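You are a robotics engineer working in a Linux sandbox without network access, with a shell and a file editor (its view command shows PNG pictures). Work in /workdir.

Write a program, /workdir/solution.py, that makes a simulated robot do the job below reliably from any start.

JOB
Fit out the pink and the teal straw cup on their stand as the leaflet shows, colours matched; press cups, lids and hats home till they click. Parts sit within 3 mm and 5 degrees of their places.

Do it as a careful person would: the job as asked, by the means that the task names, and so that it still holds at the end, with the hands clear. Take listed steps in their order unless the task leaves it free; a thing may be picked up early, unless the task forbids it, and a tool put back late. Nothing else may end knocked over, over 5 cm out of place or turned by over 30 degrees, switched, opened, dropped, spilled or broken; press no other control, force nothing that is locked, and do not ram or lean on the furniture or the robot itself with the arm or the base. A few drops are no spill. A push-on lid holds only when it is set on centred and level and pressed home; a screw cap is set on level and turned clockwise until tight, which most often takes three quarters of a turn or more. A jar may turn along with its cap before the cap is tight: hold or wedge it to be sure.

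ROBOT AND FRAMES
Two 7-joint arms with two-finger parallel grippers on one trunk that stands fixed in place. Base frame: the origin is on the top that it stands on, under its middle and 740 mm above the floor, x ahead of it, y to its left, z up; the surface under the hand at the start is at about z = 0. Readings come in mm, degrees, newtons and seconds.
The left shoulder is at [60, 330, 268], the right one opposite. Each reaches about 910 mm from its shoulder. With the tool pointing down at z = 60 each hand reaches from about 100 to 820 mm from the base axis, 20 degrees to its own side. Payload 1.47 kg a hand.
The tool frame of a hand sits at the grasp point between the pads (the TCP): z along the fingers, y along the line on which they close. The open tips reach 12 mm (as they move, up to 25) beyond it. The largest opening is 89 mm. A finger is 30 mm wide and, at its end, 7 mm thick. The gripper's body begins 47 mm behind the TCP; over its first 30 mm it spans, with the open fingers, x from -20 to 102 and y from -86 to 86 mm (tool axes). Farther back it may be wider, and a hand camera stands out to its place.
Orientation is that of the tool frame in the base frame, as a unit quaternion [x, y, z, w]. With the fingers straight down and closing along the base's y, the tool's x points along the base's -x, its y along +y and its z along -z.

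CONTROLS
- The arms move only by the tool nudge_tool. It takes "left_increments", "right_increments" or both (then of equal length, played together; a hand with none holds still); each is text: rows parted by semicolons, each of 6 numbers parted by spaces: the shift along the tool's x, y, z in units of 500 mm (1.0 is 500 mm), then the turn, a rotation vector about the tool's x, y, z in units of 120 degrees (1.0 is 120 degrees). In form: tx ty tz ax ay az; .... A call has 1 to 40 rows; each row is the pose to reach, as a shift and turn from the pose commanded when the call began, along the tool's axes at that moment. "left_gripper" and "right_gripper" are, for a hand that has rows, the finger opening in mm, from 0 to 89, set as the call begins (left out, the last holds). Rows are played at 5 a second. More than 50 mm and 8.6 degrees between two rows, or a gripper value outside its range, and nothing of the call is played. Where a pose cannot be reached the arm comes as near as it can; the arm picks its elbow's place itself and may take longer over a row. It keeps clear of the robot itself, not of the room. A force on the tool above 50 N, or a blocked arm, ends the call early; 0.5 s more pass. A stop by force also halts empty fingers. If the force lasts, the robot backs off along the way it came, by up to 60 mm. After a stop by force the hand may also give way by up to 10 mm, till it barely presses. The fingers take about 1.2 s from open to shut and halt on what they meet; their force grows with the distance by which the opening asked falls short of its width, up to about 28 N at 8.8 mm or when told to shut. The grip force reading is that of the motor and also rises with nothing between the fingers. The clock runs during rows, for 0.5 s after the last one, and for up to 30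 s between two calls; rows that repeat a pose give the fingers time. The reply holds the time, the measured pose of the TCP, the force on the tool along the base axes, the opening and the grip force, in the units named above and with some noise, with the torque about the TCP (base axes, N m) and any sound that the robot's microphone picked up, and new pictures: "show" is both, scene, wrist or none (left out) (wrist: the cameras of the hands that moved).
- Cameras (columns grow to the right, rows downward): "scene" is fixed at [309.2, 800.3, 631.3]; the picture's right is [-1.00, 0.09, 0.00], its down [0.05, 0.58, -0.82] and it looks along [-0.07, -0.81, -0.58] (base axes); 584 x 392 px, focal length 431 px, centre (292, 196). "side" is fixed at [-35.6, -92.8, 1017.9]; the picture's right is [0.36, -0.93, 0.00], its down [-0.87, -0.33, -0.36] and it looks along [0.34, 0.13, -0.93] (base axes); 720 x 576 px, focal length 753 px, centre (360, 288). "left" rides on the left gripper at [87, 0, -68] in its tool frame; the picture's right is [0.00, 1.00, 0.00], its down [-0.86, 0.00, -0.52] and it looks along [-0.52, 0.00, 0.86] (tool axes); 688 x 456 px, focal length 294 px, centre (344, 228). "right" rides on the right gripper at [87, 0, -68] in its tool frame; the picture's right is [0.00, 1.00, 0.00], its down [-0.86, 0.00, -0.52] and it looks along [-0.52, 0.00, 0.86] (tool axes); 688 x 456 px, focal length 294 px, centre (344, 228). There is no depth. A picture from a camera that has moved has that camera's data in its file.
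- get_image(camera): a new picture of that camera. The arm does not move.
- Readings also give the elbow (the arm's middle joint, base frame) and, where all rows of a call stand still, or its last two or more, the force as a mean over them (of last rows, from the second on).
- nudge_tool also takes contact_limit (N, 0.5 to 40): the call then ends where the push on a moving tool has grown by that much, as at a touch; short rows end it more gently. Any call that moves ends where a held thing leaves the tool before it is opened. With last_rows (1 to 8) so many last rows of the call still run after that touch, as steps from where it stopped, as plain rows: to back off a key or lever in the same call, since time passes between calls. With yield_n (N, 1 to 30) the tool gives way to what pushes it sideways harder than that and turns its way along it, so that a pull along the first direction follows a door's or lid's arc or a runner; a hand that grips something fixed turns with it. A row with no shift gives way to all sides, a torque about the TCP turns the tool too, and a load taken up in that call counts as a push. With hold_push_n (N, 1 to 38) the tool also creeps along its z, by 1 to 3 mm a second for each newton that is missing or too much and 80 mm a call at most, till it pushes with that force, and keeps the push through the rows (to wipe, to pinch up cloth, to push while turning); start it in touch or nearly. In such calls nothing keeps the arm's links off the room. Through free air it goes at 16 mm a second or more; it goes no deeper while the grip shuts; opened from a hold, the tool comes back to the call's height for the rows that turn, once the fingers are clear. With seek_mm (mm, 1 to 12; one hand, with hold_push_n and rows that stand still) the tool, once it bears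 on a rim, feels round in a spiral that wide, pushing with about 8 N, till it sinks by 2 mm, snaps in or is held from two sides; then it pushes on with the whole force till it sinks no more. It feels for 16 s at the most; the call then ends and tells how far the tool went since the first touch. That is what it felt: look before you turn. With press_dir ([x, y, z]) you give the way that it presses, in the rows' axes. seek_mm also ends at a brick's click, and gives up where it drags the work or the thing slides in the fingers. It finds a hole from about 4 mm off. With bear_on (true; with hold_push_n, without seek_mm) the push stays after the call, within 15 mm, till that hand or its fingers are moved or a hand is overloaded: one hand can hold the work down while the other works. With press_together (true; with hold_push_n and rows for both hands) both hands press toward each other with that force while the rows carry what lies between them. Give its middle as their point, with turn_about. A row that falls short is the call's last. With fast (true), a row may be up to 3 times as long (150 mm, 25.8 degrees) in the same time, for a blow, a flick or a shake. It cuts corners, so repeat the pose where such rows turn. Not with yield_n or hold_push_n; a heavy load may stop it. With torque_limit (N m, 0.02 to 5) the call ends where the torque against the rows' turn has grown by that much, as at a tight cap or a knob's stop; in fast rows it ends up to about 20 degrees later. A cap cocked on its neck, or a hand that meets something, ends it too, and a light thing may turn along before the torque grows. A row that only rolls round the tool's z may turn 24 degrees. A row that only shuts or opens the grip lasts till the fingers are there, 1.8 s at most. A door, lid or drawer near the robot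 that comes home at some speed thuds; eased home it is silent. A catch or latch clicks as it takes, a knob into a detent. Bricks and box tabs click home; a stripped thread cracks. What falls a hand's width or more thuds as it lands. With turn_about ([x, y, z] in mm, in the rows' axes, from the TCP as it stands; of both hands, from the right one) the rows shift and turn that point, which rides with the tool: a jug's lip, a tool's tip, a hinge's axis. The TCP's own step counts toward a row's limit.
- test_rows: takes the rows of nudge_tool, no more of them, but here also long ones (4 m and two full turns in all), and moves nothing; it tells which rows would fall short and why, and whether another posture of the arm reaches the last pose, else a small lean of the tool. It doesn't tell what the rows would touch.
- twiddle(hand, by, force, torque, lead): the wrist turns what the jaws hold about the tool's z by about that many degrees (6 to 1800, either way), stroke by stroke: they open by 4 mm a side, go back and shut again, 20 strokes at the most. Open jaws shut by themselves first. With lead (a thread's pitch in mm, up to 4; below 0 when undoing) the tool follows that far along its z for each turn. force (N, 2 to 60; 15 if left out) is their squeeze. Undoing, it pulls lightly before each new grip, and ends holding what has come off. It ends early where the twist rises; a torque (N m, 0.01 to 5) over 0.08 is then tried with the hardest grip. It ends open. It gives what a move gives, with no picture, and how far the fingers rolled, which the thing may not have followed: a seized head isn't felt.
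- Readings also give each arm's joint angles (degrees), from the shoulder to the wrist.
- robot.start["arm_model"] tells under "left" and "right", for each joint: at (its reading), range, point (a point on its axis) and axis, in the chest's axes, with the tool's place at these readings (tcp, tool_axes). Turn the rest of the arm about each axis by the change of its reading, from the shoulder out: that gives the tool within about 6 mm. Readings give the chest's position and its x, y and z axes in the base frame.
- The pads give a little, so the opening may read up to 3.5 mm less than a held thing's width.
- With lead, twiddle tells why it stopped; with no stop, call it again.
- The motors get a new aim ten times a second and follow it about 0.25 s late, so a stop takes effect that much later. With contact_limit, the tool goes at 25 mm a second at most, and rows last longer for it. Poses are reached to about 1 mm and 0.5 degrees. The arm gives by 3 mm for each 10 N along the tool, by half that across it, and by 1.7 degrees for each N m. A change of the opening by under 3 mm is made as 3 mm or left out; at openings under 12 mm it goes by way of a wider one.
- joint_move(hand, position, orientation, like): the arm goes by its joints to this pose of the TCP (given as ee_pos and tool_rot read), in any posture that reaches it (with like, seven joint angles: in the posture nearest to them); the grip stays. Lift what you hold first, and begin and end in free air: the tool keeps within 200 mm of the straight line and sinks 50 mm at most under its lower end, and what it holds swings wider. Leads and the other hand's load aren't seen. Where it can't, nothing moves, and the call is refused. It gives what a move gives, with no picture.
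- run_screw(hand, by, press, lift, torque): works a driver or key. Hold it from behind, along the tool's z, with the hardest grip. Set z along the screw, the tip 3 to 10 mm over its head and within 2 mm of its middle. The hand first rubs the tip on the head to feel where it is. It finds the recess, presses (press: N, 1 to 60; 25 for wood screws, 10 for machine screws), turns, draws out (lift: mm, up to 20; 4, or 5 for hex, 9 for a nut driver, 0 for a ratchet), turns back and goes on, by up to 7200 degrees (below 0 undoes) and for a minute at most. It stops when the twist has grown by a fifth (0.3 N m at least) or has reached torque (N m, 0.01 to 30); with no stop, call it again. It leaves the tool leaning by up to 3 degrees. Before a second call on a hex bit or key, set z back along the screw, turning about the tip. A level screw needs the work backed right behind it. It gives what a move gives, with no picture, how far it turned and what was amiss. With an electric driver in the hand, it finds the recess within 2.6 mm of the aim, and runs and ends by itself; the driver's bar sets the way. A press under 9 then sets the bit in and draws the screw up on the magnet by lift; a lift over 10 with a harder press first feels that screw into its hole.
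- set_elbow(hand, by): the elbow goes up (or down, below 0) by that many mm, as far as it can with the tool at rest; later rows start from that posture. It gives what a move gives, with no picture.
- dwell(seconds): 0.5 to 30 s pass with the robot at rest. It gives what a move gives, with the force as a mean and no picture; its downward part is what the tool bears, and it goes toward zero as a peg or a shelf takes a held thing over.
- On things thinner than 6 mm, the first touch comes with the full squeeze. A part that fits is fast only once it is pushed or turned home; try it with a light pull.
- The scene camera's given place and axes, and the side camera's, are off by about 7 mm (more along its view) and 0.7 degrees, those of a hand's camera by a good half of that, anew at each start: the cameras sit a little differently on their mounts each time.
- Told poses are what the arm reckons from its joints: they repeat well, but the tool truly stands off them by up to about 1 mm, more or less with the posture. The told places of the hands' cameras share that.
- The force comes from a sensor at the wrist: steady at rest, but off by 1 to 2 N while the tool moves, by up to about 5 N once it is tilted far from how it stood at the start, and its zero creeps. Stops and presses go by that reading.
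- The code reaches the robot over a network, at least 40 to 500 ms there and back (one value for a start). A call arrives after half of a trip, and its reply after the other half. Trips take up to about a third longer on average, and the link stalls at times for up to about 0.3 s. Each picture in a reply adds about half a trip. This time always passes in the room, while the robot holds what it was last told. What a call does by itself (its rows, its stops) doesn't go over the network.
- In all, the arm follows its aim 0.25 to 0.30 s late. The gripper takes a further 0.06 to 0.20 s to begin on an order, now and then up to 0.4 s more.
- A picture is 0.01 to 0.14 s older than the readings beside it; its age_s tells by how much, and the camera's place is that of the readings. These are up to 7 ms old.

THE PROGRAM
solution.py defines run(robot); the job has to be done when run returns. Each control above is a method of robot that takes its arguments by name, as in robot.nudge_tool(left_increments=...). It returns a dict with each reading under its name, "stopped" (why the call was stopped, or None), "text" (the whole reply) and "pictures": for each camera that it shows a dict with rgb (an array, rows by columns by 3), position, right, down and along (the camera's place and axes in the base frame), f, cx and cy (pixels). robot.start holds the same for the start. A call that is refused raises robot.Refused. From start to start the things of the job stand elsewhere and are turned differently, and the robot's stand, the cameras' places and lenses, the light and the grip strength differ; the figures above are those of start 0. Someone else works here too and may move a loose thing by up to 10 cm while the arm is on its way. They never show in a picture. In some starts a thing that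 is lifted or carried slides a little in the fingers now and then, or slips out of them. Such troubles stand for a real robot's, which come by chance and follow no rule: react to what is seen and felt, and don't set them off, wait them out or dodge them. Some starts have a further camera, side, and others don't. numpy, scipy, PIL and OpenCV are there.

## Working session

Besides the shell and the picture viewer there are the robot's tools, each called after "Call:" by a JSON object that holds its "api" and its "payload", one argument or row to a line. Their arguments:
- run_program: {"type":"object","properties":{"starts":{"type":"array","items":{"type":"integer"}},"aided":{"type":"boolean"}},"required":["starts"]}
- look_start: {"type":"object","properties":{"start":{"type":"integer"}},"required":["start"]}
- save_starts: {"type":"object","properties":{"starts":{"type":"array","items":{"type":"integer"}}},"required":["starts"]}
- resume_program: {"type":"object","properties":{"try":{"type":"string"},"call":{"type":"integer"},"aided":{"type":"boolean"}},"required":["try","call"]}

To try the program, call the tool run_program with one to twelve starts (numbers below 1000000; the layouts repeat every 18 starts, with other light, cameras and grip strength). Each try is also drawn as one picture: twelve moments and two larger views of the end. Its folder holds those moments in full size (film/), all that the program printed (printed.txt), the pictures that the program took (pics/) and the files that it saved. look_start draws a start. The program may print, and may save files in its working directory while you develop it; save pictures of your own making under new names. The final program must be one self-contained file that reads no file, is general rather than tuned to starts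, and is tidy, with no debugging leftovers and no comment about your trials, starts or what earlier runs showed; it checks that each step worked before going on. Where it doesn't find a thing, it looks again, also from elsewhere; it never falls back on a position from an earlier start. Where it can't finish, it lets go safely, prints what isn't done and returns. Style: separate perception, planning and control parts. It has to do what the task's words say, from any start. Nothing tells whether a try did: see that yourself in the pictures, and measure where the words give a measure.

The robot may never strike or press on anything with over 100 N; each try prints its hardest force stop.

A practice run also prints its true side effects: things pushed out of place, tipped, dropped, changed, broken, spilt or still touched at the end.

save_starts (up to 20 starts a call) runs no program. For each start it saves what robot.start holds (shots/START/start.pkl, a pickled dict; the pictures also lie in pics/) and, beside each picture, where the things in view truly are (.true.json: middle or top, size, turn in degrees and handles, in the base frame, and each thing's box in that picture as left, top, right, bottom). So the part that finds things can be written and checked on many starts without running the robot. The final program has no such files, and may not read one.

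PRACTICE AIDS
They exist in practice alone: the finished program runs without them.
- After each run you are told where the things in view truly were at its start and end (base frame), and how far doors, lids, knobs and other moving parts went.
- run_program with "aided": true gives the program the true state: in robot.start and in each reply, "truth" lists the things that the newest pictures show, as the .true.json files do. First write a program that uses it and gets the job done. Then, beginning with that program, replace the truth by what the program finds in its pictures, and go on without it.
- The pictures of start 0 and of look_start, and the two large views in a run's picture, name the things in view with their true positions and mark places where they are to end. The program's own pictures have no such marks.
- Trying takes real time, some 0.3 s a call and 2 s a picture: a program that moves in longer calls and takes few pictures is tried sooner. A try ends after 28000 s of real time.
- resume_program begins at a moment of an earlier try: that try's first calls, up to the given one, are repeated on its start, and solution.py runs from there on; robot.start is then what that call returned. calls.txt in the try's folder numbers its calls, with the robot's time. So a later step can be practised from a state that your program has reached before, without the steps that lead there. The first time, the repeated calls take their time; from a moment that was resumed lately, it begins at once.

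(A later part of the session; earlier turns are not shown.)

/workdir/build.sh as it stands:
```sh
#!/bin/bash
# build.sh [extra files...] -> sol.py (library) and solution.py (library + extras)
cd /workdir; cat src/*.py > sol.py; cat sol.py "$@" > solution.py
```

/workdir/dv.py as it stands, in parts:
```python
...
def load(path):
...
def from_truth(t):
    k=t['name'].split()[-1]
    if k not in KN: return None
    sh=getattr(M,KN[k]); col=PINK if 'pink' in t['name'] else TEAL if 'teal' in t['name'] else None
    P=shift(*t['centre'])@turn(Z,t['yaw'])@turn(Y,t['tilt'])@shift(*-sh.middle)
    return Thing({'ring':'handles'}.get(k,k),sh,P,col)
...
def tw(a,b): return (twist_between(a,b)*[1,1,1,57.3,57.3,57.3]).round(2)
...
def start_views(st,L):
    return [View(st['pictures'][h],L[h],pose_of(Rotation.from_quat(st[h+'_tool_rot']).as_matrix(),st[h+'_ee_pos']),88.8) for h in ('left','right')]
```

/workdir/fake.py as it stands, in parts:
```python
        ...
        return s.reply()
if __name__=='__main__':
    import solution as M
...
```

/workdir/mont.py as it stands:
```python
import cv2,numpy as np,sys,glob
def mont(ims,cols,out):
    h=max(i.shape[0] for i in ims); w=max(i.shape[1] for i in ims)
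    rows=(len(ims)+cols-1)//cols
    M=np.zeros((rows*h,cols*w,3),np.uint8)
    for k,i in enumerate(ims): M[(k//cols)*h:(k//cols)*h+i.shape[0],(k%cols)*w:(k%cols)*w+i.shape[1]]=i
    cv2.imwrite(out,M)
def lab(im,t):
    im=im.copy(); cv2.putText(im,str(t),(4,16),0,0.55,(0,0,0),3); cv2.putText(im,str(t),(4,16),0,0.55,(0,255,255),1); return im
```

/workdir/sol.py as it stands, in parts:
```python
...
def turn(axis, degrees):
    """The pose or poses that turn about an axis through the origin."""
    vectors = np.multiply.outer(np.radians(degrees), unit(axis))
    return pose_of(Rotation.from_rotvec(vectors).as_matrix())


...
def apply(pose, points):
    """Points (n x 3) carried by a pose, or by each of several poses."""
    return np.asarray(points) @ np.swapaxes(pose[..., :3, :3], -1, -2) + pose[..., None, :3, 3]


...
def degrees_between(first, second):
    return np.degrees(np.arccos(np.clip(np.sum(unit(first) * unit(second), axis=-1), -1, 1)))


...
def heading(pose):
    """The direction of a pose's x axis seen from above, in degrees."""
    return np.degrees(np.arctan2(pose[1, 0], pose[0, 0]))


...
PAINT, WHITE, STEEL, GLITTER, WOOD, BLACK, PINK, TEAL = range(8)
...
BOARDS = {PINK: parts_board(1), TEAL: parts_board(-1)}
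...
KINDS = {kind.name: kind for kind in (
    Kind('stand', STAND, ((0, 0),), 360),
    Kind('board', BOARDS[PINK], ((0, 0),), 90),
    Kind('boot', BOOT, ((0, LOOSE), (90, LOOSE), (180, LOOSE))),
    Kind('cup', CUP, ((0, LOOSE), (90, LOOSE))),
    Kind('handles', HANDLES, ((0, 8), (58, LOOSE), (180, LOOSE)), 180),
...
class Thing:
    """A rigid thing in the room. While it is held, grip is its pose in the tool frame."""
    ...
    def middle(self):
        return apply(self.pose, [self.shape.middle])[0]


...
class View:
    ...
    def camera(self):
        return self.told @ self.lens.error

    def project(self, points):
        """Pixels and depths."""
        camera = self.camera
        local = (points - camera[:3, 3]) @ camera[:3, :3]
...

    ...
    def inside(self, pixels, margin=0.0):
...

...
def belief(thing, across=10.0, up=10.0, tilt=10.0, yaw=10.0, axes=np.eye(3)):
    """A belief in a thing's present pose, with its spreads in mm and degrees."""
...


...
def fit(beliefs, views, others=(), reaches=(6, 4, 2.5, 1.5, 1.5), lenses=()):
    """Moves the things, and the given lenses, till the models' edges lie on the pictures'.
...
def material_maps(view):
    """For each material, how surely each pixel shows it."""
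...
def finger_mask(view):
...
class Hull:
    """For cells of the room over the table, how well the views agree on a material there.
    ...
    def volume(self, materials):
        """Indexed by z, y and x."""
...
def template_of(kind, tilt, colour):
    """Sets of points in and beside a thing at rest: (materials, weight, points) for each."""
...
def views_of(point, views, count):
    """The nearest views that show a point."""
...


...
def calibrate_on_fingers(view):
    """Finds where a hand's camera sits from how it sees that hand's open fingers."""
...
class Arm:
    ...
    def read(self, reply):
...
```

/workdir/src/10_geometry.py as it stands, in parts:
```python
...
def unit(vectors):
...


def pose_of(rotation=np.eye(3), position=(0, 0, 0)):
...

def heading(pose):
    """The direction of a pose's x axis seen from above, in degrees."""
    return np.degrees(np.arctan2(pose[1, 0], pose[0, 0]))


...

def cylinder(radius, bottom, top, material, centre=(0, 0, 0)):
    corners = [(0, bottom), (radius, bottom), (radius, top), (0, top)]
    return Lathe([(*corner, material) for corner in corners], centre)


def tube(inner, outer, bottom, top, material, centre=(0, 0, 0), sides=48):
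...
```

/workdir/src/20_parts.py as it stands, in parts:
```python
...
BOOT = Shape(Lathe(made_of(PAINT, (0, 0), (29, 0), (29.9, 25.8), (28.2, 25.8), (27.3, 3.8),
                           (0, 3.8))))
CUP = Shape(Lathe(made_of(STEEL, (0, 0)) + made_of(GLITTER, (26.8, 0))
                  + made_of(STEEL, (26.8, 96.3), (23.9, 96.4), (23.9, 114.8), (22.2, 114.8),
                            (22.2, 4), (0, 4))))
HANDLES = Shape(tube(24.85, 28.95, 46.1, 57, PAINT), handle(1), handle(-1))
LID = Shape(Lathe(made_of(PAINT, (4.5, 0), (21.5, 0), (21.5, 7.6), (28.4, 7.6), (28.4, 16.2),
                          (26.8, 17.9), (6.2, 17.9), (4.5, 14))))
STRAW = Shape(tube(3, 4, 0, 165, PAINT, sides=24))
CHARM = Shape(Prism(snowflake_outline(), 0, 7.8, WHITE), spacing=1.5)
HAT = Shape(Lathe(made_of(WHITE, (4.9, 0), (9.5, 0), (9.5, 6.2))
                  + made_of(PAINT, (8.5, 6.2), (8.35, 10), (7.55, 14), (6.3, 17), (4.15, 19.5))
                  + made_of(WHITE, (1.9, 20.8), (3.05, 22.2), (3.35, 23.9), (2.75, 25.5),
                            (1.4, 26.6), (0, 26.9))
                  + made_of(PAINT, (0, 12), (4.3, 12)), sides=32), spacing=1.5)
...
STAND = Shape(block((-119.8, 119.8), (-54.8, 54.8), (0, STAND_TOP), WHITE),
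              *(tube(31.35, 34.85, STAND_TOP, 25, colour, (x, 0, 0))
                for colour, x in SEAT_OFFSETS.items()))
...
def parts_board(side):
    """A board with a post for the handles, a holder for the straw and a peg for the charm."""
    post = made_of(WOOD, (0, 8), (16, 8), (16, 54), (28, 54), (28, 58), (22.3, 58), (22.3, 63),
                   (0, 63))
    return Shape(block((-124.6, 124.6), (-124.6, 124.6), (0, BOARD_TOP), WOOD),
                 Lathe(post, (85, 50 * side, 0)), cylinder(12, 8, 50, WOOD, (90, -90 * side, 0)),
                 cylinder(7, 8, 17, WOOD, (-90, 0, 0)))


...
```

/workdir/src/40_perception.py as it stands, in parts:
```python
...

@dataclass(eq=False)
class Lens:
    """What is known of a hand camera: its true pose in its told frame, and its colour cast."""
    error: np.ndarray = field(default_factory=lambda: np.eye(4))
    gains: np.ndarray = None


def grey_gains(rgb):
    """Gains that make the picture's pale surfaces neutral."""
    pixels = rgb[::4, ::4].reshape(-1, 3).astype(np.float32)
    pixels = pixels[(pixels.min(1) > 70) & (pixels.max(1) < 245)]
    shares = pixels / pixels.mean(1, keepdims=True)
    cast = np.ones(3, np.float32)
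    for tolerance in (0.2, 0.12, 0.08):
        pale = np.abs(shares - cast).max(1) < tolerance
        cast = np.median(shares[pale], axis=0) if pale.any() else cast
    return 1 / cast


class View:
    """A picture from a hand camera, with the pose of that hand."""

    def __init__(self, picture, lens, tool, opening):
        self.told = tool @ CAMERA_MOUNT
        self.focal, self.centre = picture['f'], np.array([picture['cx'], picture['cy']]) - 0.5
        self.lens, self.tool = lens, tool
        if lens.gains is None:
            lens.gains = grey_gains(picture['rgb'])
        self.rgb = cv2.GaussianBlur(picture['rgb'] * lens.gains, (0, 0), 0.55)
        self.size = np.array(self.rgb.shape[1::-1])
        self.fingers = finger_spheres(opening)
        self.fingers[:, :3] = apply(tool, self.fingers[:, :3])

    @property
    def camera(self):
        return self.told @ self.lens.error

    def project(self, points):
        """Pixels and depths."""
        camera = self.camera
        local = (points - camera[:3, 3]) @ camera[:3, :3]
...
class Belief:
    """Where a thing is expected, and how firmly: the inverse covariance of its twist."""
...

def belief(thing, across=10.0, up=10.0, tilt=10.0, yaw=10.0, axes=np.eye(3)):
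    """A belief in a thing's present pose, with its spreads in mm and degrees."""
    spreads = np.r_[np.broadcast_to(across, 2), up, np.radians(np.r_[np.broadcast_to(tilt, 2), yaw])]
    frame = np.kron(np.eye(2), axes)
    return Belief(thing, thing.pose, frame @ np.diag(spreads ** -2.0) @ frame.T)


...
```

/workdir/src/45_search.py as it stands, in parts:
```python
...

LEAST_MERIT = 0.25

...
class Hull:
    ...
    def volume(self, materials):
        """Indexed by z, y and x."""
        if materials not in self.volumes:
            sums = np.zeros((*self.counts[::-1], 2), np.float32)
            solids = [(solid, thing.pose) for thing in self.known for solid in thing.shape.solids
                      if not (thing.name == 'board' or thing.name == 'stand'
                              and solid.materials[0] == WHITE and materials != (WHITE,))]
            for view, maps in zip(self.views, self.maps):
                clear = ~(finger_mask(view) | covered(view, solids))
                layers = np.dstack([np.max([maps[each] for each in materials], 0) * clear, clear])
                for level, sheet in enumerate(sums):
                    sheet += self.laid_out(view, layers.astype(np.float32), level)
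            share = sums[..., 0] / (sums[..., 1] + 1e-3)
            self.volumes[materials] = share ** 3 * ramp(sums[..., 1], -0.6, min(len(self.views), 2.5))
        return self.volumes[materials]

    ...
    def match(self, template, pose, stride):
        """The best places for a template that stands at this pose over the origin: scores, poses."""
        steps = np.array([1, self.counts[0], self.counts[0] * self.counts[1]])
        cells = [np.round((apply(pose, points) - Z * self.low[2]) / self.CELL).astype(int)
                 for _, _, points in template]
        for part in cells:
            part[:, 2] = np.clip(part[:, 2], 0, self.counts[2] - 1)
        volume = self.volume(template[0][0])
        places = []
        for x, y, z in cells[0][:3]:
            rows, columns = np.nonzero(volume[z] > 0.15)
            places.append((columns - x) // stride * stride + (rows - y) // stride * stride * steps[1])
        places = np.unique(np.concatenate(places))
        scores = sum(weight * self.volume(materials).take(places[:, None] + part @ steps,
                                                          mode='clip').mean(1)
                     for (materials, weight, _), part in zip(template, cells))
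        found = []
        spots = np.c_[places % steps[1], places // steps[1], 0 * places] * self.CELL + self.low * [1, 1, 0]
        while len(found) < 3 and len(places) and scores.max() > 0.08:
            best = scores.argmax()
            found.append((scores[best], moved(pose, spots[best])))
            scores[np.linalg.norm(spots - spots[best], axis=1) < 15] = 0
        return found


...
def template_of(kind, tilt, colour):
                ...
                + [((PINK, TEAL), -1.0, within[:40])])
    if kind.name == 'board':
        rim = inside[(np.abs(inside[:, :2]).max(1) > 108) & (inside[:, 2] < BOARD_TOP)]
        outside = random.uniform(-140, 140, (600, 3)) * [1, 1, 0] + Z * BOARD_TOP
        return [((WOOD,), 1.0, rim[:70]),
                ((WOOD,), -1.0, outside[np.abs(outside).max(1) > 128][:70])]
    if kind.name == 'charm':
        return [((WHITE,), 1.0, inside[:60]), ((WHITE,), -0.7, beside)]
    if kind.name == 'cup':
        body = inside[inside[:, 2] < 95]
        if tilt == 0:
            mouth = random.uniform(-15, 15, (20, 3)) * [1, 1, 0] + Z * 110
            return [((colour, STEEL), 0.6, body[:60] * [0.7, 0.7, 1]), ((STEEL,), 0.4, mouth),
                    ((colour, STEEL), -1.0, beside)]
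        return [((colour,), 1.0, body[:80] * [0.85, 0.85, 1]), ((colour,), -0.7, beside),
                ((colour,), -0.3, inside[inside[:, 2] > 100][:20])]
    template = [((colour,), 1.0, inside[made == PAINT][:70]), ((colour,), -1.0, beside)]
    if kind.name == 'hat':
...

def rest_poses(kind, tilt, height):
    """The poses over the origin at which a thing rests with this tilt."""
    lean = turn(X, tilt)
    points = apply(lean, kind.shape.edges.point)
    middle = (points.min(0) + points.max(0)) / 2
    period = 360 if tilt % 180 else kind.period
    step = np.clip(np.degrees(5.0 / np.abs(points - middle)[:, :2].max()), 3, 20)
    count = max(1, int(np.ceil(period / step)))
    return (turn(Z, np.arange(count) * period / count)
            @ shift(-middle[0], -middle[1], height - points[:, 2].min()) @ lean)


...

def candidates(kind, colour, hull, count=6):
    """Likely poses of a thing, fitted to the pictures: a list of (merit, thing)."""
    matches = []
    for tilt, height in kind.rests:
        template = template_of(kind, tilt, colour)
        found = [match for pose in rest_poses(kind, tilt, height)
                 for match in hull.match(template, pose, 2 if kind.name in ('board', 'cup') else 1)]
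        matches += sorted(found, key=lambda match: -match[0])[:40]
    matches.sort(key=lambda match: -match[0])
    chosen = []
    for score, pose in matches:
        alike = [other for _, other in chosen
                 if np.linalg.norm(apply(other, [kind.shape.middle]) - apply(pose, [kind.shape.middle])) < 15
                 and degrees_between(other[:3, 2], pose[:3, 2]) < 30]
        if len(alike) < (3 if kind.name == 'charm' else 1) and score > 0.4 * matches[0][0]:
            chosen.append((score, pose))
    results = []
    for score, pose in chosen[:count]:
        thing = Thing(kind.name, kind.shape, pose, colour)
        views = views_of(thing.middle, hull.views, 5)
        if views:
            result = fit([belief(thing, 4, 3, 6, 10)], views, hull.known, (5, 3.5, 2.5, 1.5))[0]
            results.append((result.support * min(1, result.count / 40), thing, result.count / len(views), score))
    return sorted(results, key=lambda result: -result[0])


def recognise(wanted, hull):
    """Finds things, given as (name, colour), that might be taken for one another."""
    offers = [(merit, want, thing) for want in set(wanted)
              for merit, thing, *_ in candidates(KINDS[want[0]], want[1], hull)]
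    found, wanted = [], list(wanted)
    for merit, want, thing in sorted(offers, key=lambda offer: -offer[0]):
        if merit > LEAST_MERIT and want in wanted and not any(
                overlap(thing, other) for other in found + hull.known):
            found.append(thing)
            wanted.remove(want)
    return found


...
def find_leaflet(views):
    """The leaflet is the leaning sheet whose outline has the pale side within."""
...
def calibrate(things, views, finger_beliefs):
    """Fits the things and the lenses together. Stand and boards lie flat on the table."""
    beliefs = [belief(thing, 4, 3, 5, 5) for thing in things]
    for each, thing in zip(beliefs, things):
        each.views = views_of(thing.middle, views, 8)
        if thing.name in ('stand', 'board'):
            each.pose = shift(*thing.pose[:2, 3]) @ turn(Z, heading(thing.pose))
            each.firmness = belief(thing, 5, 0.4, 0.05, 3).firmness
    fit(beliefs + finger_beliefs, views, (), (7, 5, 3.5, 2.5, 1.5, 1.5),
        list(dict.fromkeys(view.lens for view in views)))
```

```bash
cd /workdir && cat > t2.py <<'E'
from dv import *
ims=[]
for n,name,col in ((33,'hat',TEAL),(22,'cup',PINK)):
    st,V,T,L=load(f'runs/007_start{n}/log.pkl'); V=start_views(st,L)+V[:8]
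    FB=[calibrate_on_fingers(v) for v in V[:2]]
    t=[x for x in map(from_truth,T) if x and x.name==name and x.colour==col][0]; print(t.middle,t.pose[:3,2])
    for v in views_of(t.middle,V,5):
        p=v.project(t.middle[None])[0][0].astype(int); r=25 if name=='hat' else 80; m=material_maps(v)
        im=np.dstack([m[TEAL]*200+m[WHITE]*255+m[STEEL]*90,m[TEAL]*220+m[WHITE]*255+m[WOOD]*70,m[PINK]*255+m[WHITE]*255+m[WOOD]*100]).clip(0,255).astype(np.uint8); im[finger_mask(v)]=(0,60,0)
        ims.append(np.vstack([cv2.resize(cv2.getRectSubPix(x,(2*r,2*r),tuple(map(float,p))),(200,200)) for x in (v.rgb.clip(0,255).astype(np.uint8)[...,::-1].copy(),im)]))
    h=Hull(V,[])
    if name=='cup':
        for mats,w,pts in template_of(KINDS['cup'],0,PINK):
            c=np.round((apply(t.pose,pts)-h.low)/h.CELL).astype(int); print(mats,w,len(pts),h.volume(mats)[c[:,2],c[:,1],c[:,0]].mean())
mont(ims,5,'v/a.png')
E
python3 t2.py
```

```text
[219. 431.  15.] [-0.90329052  0.32877086 -0.27563736]
[ 333. -345.   66.] [0. 0. 1.]
(6, 2) 0.6 60 0.2586292
(2,) 0.4 20 0.64834934
(6, 2) -1.0 60 0.06455388
```

View /workdir/v/a.png

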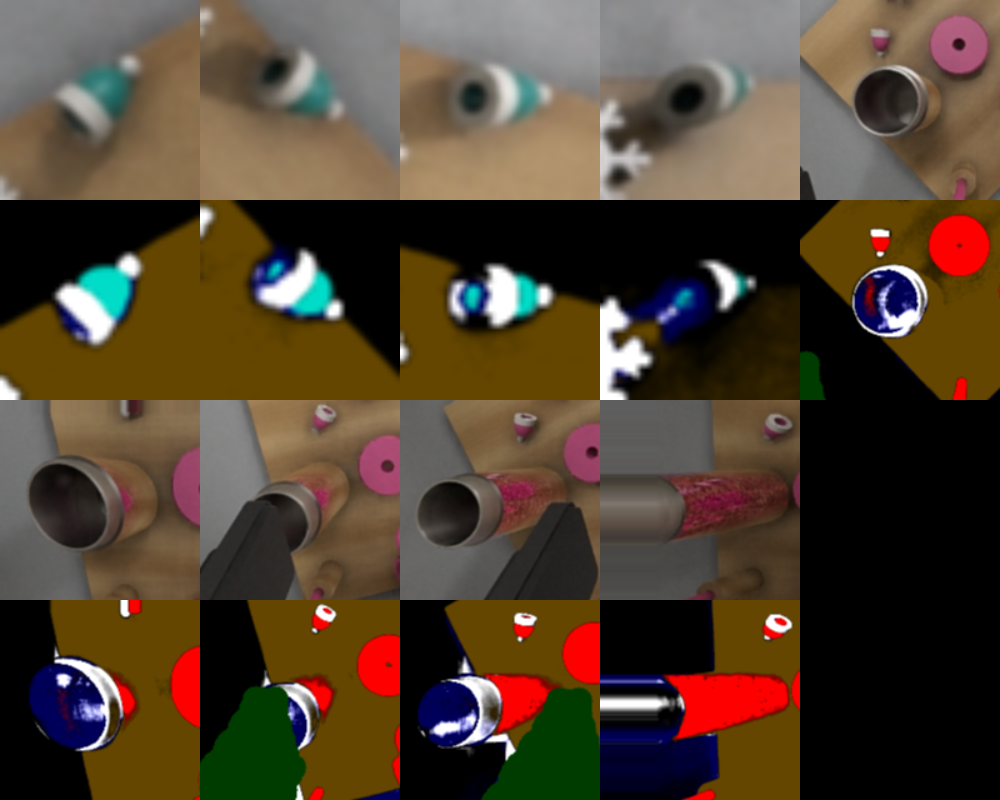

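```bash
cd /workdir && python3 - <<'E'
s=open('/workdir/src/45_search.py').read()
s=s.replace("share ** 3 *","share ** 2 *").replace("volume[z] > 0.15","volume[z] > 0.1")
i=s.index("    if kind.name == 'cup':\n        body"); j=s.index("def rest_poses")
s=s[:i]+'''    if kind.name == 'cup' and tilt == 0:
        mouth = points[(np.hypot(*points.T[:2]) < 22) & (np.abs(points[:, 2] - 112) < 4)]
        around = points[(np.abs(np.hypot(*points.T[:2]) - 30) < 2) & (points[:, 2] > 108)]
        return [((colour,), 0.4, mouth[:30] * [0.5, 0.5, 1] - Z * random.uniform(25, 70, (30, 1))),
                ((STEEL, WHITE), 1.0, mouth[:50]), ((STEEL, WHITE), -0.7, around[:50])]
    if kind.name == 'cup':
        return [((colour,), 1.0, inside[inside[:, 2] < 95][:80] * [0.85, 0.85, 1]),
                ((colour,), -0.7, beside), ((colour,), -0.3, inside[inside[:, 2] > 100][:20])]
    if kind.name == 'hat':
        return [((colour,), 0.6, inside[(made == PAINT) & (inside[:, 2] > 8)][:40]),
                ((colour, WHITE, STEEL), 0.5, inside[:50]), ((WHITE,), 0.6, inside[made == WHITE][:40]),
                ((colour, WHITE), -1.0, beside)]
    return [((colour,), 1.0, inside[:70]), ((colour,), -1.0, beside)]


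'''+s[j:]
i=s.index("def candidates"); j=s.index("def recognise")
s=s[:i]+'''def likely_poses(kind, colour, hull, tilt, height, count):
    """The poses at one kind of rest that agree best with the hull, unlike one another."""
    template = template_of(kind, tilt, colour)
    stride = 2 if kind.name in ('board', 'cup') else 1
    matches = sorted((match for pose in rest_poses(kind, tilt, height)
                      for match in hull.match(template, pose, stride)), key=lambda match: -match[0])
    chosen, middle = [], [kind.shape.middle]
    for score, pose in matches:
        alike = sum(np.linalg.norm(apply(other, middle) - apply(pose, middle)) < 15
                    and degrees_between(other[:3, 2], pose[:3, 2]) < 30 for other in chosen)
        if alike < (3 if kind.name == 'charm' else 1) and score > 0.5 * matches[0][0]:
            chosen.append(pose)
        if len(chosen) == count:
            break
    return chosen


def candidates(kind, colour, hull):
    """Things of a kind whose edges the pictures bear out: a list of (merit, thing)."""
    offers = []
    for tilt, height in kind.rests:
        for pose in likely_poses(kind, colour, hull, tilt, height, 9 if kind.name == 'charm' else 3):
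            thing = Thing(kind.name, kind.shape, pose, colour)
            views = views_of(thing.middle, hull.views, 5)
            if not views:
                continue
            found = fit([belief(thing, 4, 2, 5, 10)], views, hull.known, (5, 3.5, 2.5, 1.5))[0]
            if found.support > LEAST_SUPPORT and found.count > 25:
                upside_down = 0.85 if tilt == 180 else 1.0
                offers.append((upside_down * found.support * (found.count / len(views)) ** 0.3, thing))
    return offers


'''+s[j:]
s=s.replace("LEAST_MERIT = 0.25","LEAST_SUPPORT = 0.28").replace("for merit, thing, *_ in candidates(","for merit, thing in candidates(").replace("if merit > LEAST_MERIT and want in wanted","if want in wanted").replace("    for merit, want, thing in sorted(offers","    for _, want, thing in sorted(offers")
s+='''

def seat_board(board, things):
    """Gives a board the model of its side, turned so that its straw and charm are on their holders."""
    def misfit(option):
        holders = apply(option.pose, [solid.centre for solid in option.shape.solids[2:]])
        return sum(min([60.0] + [np.linalg.norm((thing.middle - holder)[:2])
                                 for thing in things if thing.name == name])
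                   for name, holder in zip(('straw', 'charm'), holders)) + abs(heading(option.pose)) / 20

    options = [Thing('board', shape, board.pose @ quarter, colour)
               for colour, shape in BOARDS.items() for quarter in turn(Z, np.arange(4) * 90)]
    return min(options, key=misfit)


SEARCH_ROUNDS = [('board',), ('cup', 'handles', 'boot', 'lid'), ('straw', 'hat', 'charm')]


def find_parts(wanted, views, known, **bounds):
    """Looks for the wanted (name, colour) pairs, the large things first."""
    found = []
    for names in SEARCH_ROUNDS:
        in_round = [want for want in wanted if want[0] in names]
        if in_round:
            found += recognise(in_round, Hull(views, known + found, **bounds))
    return found


def find_stand(views, known):
    """Each view is tried alone, since the lenses are not yet known well enough to pair them."""
    offers = [offer for view in views
              for offer in candidates(KINDS['stand'], None, Hull([view], known))]
    return max(offers, key=lambda offer: offer[0])[1] if offers else None
'''
open('/workdir/src/45_search.py','w').write(s)
E
./build.sh; cat > tdet.py <<'E'
from dv import *
import sys
ALL=[('board',None)]*2+[(k,c) for k in('cup','handles','boot','lid','straw','hat') for c in(PINK,TEAL)]+[('charm',None)]*2
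def report(found,T):
    o=[]
    for t in T:
        x=from_truth(t)
        if x is None: continue
        c=[f for f in found if f.name==x.name and f.colour==x.colour]
        if not c: o.append(f'MISSING {t["name"]}'); continue
        f=min(c,key=lambda f:np.linalg.norm(f.middle-x.middle)); d=np.linalg.norm(f.middle-x.middle); dt=degrees_between(f.pose[:3,2],Z)-t['tilt']
        if d>2.5 or abs(dt)>5: o.append(f'{t["name"]} {d:.1f}mm {dt:.0f}deg')
    return o
if __name__=='__main__':
  for n in sys.argv[1:]:
    st,V,T,L=load(f'runs/{n}/log.pkl'); V=start_views(st,L)+[v for v in V if v.camera[2,3]>350][:8]
    FB=[calibrate_on_fingers(v) for v in V[:2]]
    t0=time.time(); known=[find_leaflet(V)]; S=find_stand(V[3:4],known); calibrate([S],V,FB); known.append(S)
    found=find_parts(ALL,V,known); found=[seat_board(f,found) if f.name=='board' else f for f in found]
    r0=report(found+[S],T); calibrate([S]+found,V,FB)
    print(n,round(time.time()-t0),r0,report(found+[S],T),[(f.colour,round(heading(f.pose))) for f in found[:2]],[tw(np.eye(4),l.error) for l in L.values()])
E
python3 tdet.py 007_start20 007_start22 007_start33 008_start10 | sed 's/np\.//g; s/float64//g; s/array//g'
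```

```text
007_start20 28 ['pink straw 11.7mm 6deg', 'MISSING teal straw'] ['pink straw 8.4mm 4deg', 'MISSING teal straw'] [(6, 0), (6, -6)] [([-1.1 , -3.03,  4.94,  0.1 ,  0.02,  0.16]), ([ 1.79, -0.05,  5.22,  0.11, -0.02,  0.17])]
007_start22 28 ['pink straw 8.3mm 4deg'] ['pink straw 4.2mm 2deg'] [(6, 0), (7, 0)] [([-5.1 , -4.77,  6.31, -0.43,  0.05, -0.15]), ([-2.06,  0.45,  4.95,  0.17, -0.12, -0.17])]
007_start33 33 ['MISSING pink straw'] ['MISSING pink straw', 'teal straw 2.6mm 0deg'] [(6, 0), (7, -1)] [([-1.53,  0.33,  3.21, -0.49,  0.07, -0.24]), ([-0.6 , -3.87, -9.32, -0.07, -0.09,  0.08])]
008_start10 27 ['MISSING pink straw', 'teal straw 2.6mm 0deg', 'teal glitter cup 6.0mm 1deg', 'teal straw hat 3.0mm 5deg'] ['MISSING pink straw', 'teal straw 2.9mm 0deg', 'teal straw hat 1.8mm 7deg'] [(6, -1), (7, 7)] [([ 1.65,  2.88,  3.81,  0.26,  0.13, -0.11]), ([ 1.74, -3.12, -2.08,  0.04, -0.13,  0.42])]
```

```bash
cd /workdir && python3 - <<'E'
s=open('src/20_parts.py').read()
s=s.replace("cylinder(12, 8, 50, WOOD, (90, -90 * side, 0))","tube(4.6, 12, 8, 50, WOOD, (90, -90 * side, 0))")
i=s.index("@dataclass(eq=False)\nclass Kind")
s=s[:i]+'''@dataclass
class Pinch:
    """A stretch of a part, along its z, that the pads can close on from these azimuths."""
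    width: float
    bottom: float
    top: float
    azimuths: tuple = (0,)
    x: float = 0.0
    cost: float = 0.0


@dataclass(eq=False)
class Kind:
    """A kind of thing. rests are the tilts about x that it may lie at, each with the height
    of its lowest point; period is the turn about z after which it looks the same, 0 if any.
    A part's seat is its height over the stand's top when it is fitted, entry how far it
    travels from the mouth of its fit to there, and push the force that takes it home."""
    name: str
    shape: Shape
    rests: tuple
    period: float = 0.0
    pinches: tuple = ()
    seat: float = 0.0
    entry: float = 0.0
    push: float = 0.0


LOOSE = 4.0   # Between the table and the top of a board.
PARTS = (
    Kind('boot', BOOT, ((0, LOOSE), (90, LOOSE), (180, LOOSE)), 0, (Pinch(59.6, 4, 25.8),),
         seat=0.0, entry=9.5),
    Kind('cup', CUP, ((0, LOOSE), (90, LOOSE)), 0, (Pinch(53.6, 40, 96),),
         seat=3.8, entry=22.0, push=30),
    Kind('handles', HANDLES, ((0, 8), (58, LOOSE), (180, LOOSE)), 180,
         (Pinch(57.9, 46.1, 57), Pinch(57.9, 46.1, 57, (-40, -25, 25, 40), cost=1.5),
          Pinch(8.4, 19, 44, (-90, 0, 90, 180), x=52, cost=4)), seat=54.0, entry=18.5),
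    Kind('lid', LID, ((0, LOOSE), (180, LOOSE)), 0, (Pinch(56.8, 7.6, 16.2),),
         seat=111.0, entry=7.6, push=30),
    Kind('straw', STRAW, ((0, 8), (90, LOOSE)), 0, (Pinch(8, 133, 165),), seat=7.8, entry=121.0),
    Kind('charm', CHARM, ((0, 17), (0, LOOSE)), 60, (Pinch(37.9, 0, 7.8),),
         seat=128.9, entry=44.0),
    Kind('hat', HAT, ((0, LOOSE), (70, LOOSE), (106, LOOSE)), 0, (Pinch(19, 0, 6.2),),
         seat=160.8, entry=12.0, push=20))
KINDS = {kind.name: kind for kind in (*PARTS, Kind('stand', STAND, ((0, 0),), 360),
                                      Kind('board', BOARDS[PINK], ((0, 0),), 90))}
'''
open('src/20_parts.py','w').write(s)

s=open('src/10_geometry.py').read()
s=s.replace('''def cylinder(radius''','''class Raised:
    """Another solid, shifted along z."""

    def __init__(self, solid, rise):
        self.solid, self.rise = solid, rise
        self.skin, self.materials = solid.skin + Z * rise, solid.materials

    def distance(self, points):
        return self.solid.distance(points - Z * self.rise)


def cylinder(radius''')
s=s.replace('''def heading(pose):''','''def level_y(pose):
    """The pose turned about its z till its y is level; an upright one then heads along x."""
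    axis = pose[:3, 2]
    level = np.cross(Z, axis) if abs(axis[2]) < 0.998 else np.cross(axis, X)
    return pose_of(np.array([np.cross(unit(level), axis), unit(level), axis]).T, pose[:3, 3])


def heading(pose):''')
open('src/10_geometry.py','w').write(s)

s=open('src/40_perception.py').read()
i=s.index("def belief("); j=s.index("@dataclass\nclass Fit")
s=s[:i]+'''def belief(thing, across=10.0, up=10.0, tilt=10.0, yaw=10.0, axes=np.eye(3), pivot=(0, 0, 0),
           spin=0.0):
    """A belief in a thing's present pose, with spreads in mm and degrees along the given axes.
    It turns about the pivot, a point of its own, and by spin about its own z besides."""
    spreads = np.r_[np.broadcast_to(across, 2), up, np.radians(np.r_[np.broadcast_to(tilt, 2), yaw])]
    modes = np.c_[np.kron(np.eye(2), axes) * spreads, np.r_[0, 0, 0, thing.pose[:3, 2] * np.radians(spin)]]
    modes[:3] += np.cross(thing.pose[:3, :3] @ pivot, modes[3:].T).T
    return Belief(thing, thing.pose, np.linalg.inv(modes @ modes.T))


'''+s[j:]
open('src/40_perception.py','w').write(s)
s=open('src/45_search.py').read()
s=s.replace("            found = fit([belief(thing, 4, 2, 5, 10)], views,","            lean = 1 if (kind.name, tilt) == ('straw', 0) else 5\n            found = fit([belief(thing, 4, 2, lean, 10, pivot=kind.shape.middle)], views,")
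s=s.replace("beliefs = [belief(thing, 4, 3, 5, 5) for thing in things]","beliefs = [belief(thing, 3, 1.5, 1 if thing.name == 'straw' else 4, 5) for thing in things]")
open('src/45_search.py','w').write(s)
E
./build.sh; python3 -m cProfile -s tottime tdet.py 007_start20 008_start10 | sed 's/np\.//g; s/float64//g; s/array//g' | cut -c1-200 | head -24
```

```text
007_start20 30 [] ['pink straw 3.2mm 0deg'] [(6, 0), (7, -6)] [([-1.07, -3.19,  4.97,  0.05,  0.01,  0.16]), ([ 1.86, -0.02,  5.3 ,  0.12, -0.02,  0.18])]
008_start10 22 ['teal straw 2.9mm 0deg', 'teal glitter cup 5.9mm 1deg', 'teal straw hat 2.3mm 5deg'] ['teal straw 3.8mm 0deg', 'teal straw hat 1.8mm 7deg'] [(6, -1), (7, 7)] [([ 1.64,  2.86,  3.89,  0
         21032567 function calls (21015574 primitive calls) in 54.852 seconds

   Ordered by: internal time

   ncalls  tottime  percall  cumtime  percall filename:lineno(function)
     8492    8.309    0.001    8.309    0.001 {warpPerspective}
   486064    8.091    0.000    8.091    0.000 {method 'reduce' of 'numpy.ufunc' objects}
     8492    3.812    0.000   12.195    0.001 sol.py:938(laid_out)
     4488    2.599    0.001   11.998    0.003 sol.py:647(hidden)
    35259    1.591    0.000    1.638    0.000 sol.py:632(project)
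   192959    1.480    0.000    5.318    0.000 sol.py:133(distance)
     4830    1.363    0.000    1.363    0.000 {method 'argsort' of 'numpy.nd' objects}
     4488    1.312    0.000   17.908    0.004 sol.py:686(contour_of)
   122821    1.290    0.000    1.290    0.000 {method 'astype' of 'numpy.nd' objects}
    57012    1.122    0.000    1.122    0.000 {method 'nonzero' of 'numpy.nd' objects}
   110037    0.956    0.000    1.119    0.000 sol.py:54(apply)
     4862    0.824    0.000    0.824    0.000 {method 'take' of 'numpy.nd' objects}
     4369    0.779    0.000    4.832    0.001 sol.py:751(find_edges)
    13464    0.702    0.000    0.702    0.000 {built-in method numpy._core._multi_umath.c_einsum}
      207    0.652    0.003   27.867    0.135 sol.py:817(fit)
   192959    0.652    0.000    0.652    0.000 {built-in method scipy.ndimage._nd_image.geometric_transform}
   409177    0.643    0.000    0.651    0.000 _methods.py:98(_clip)
```

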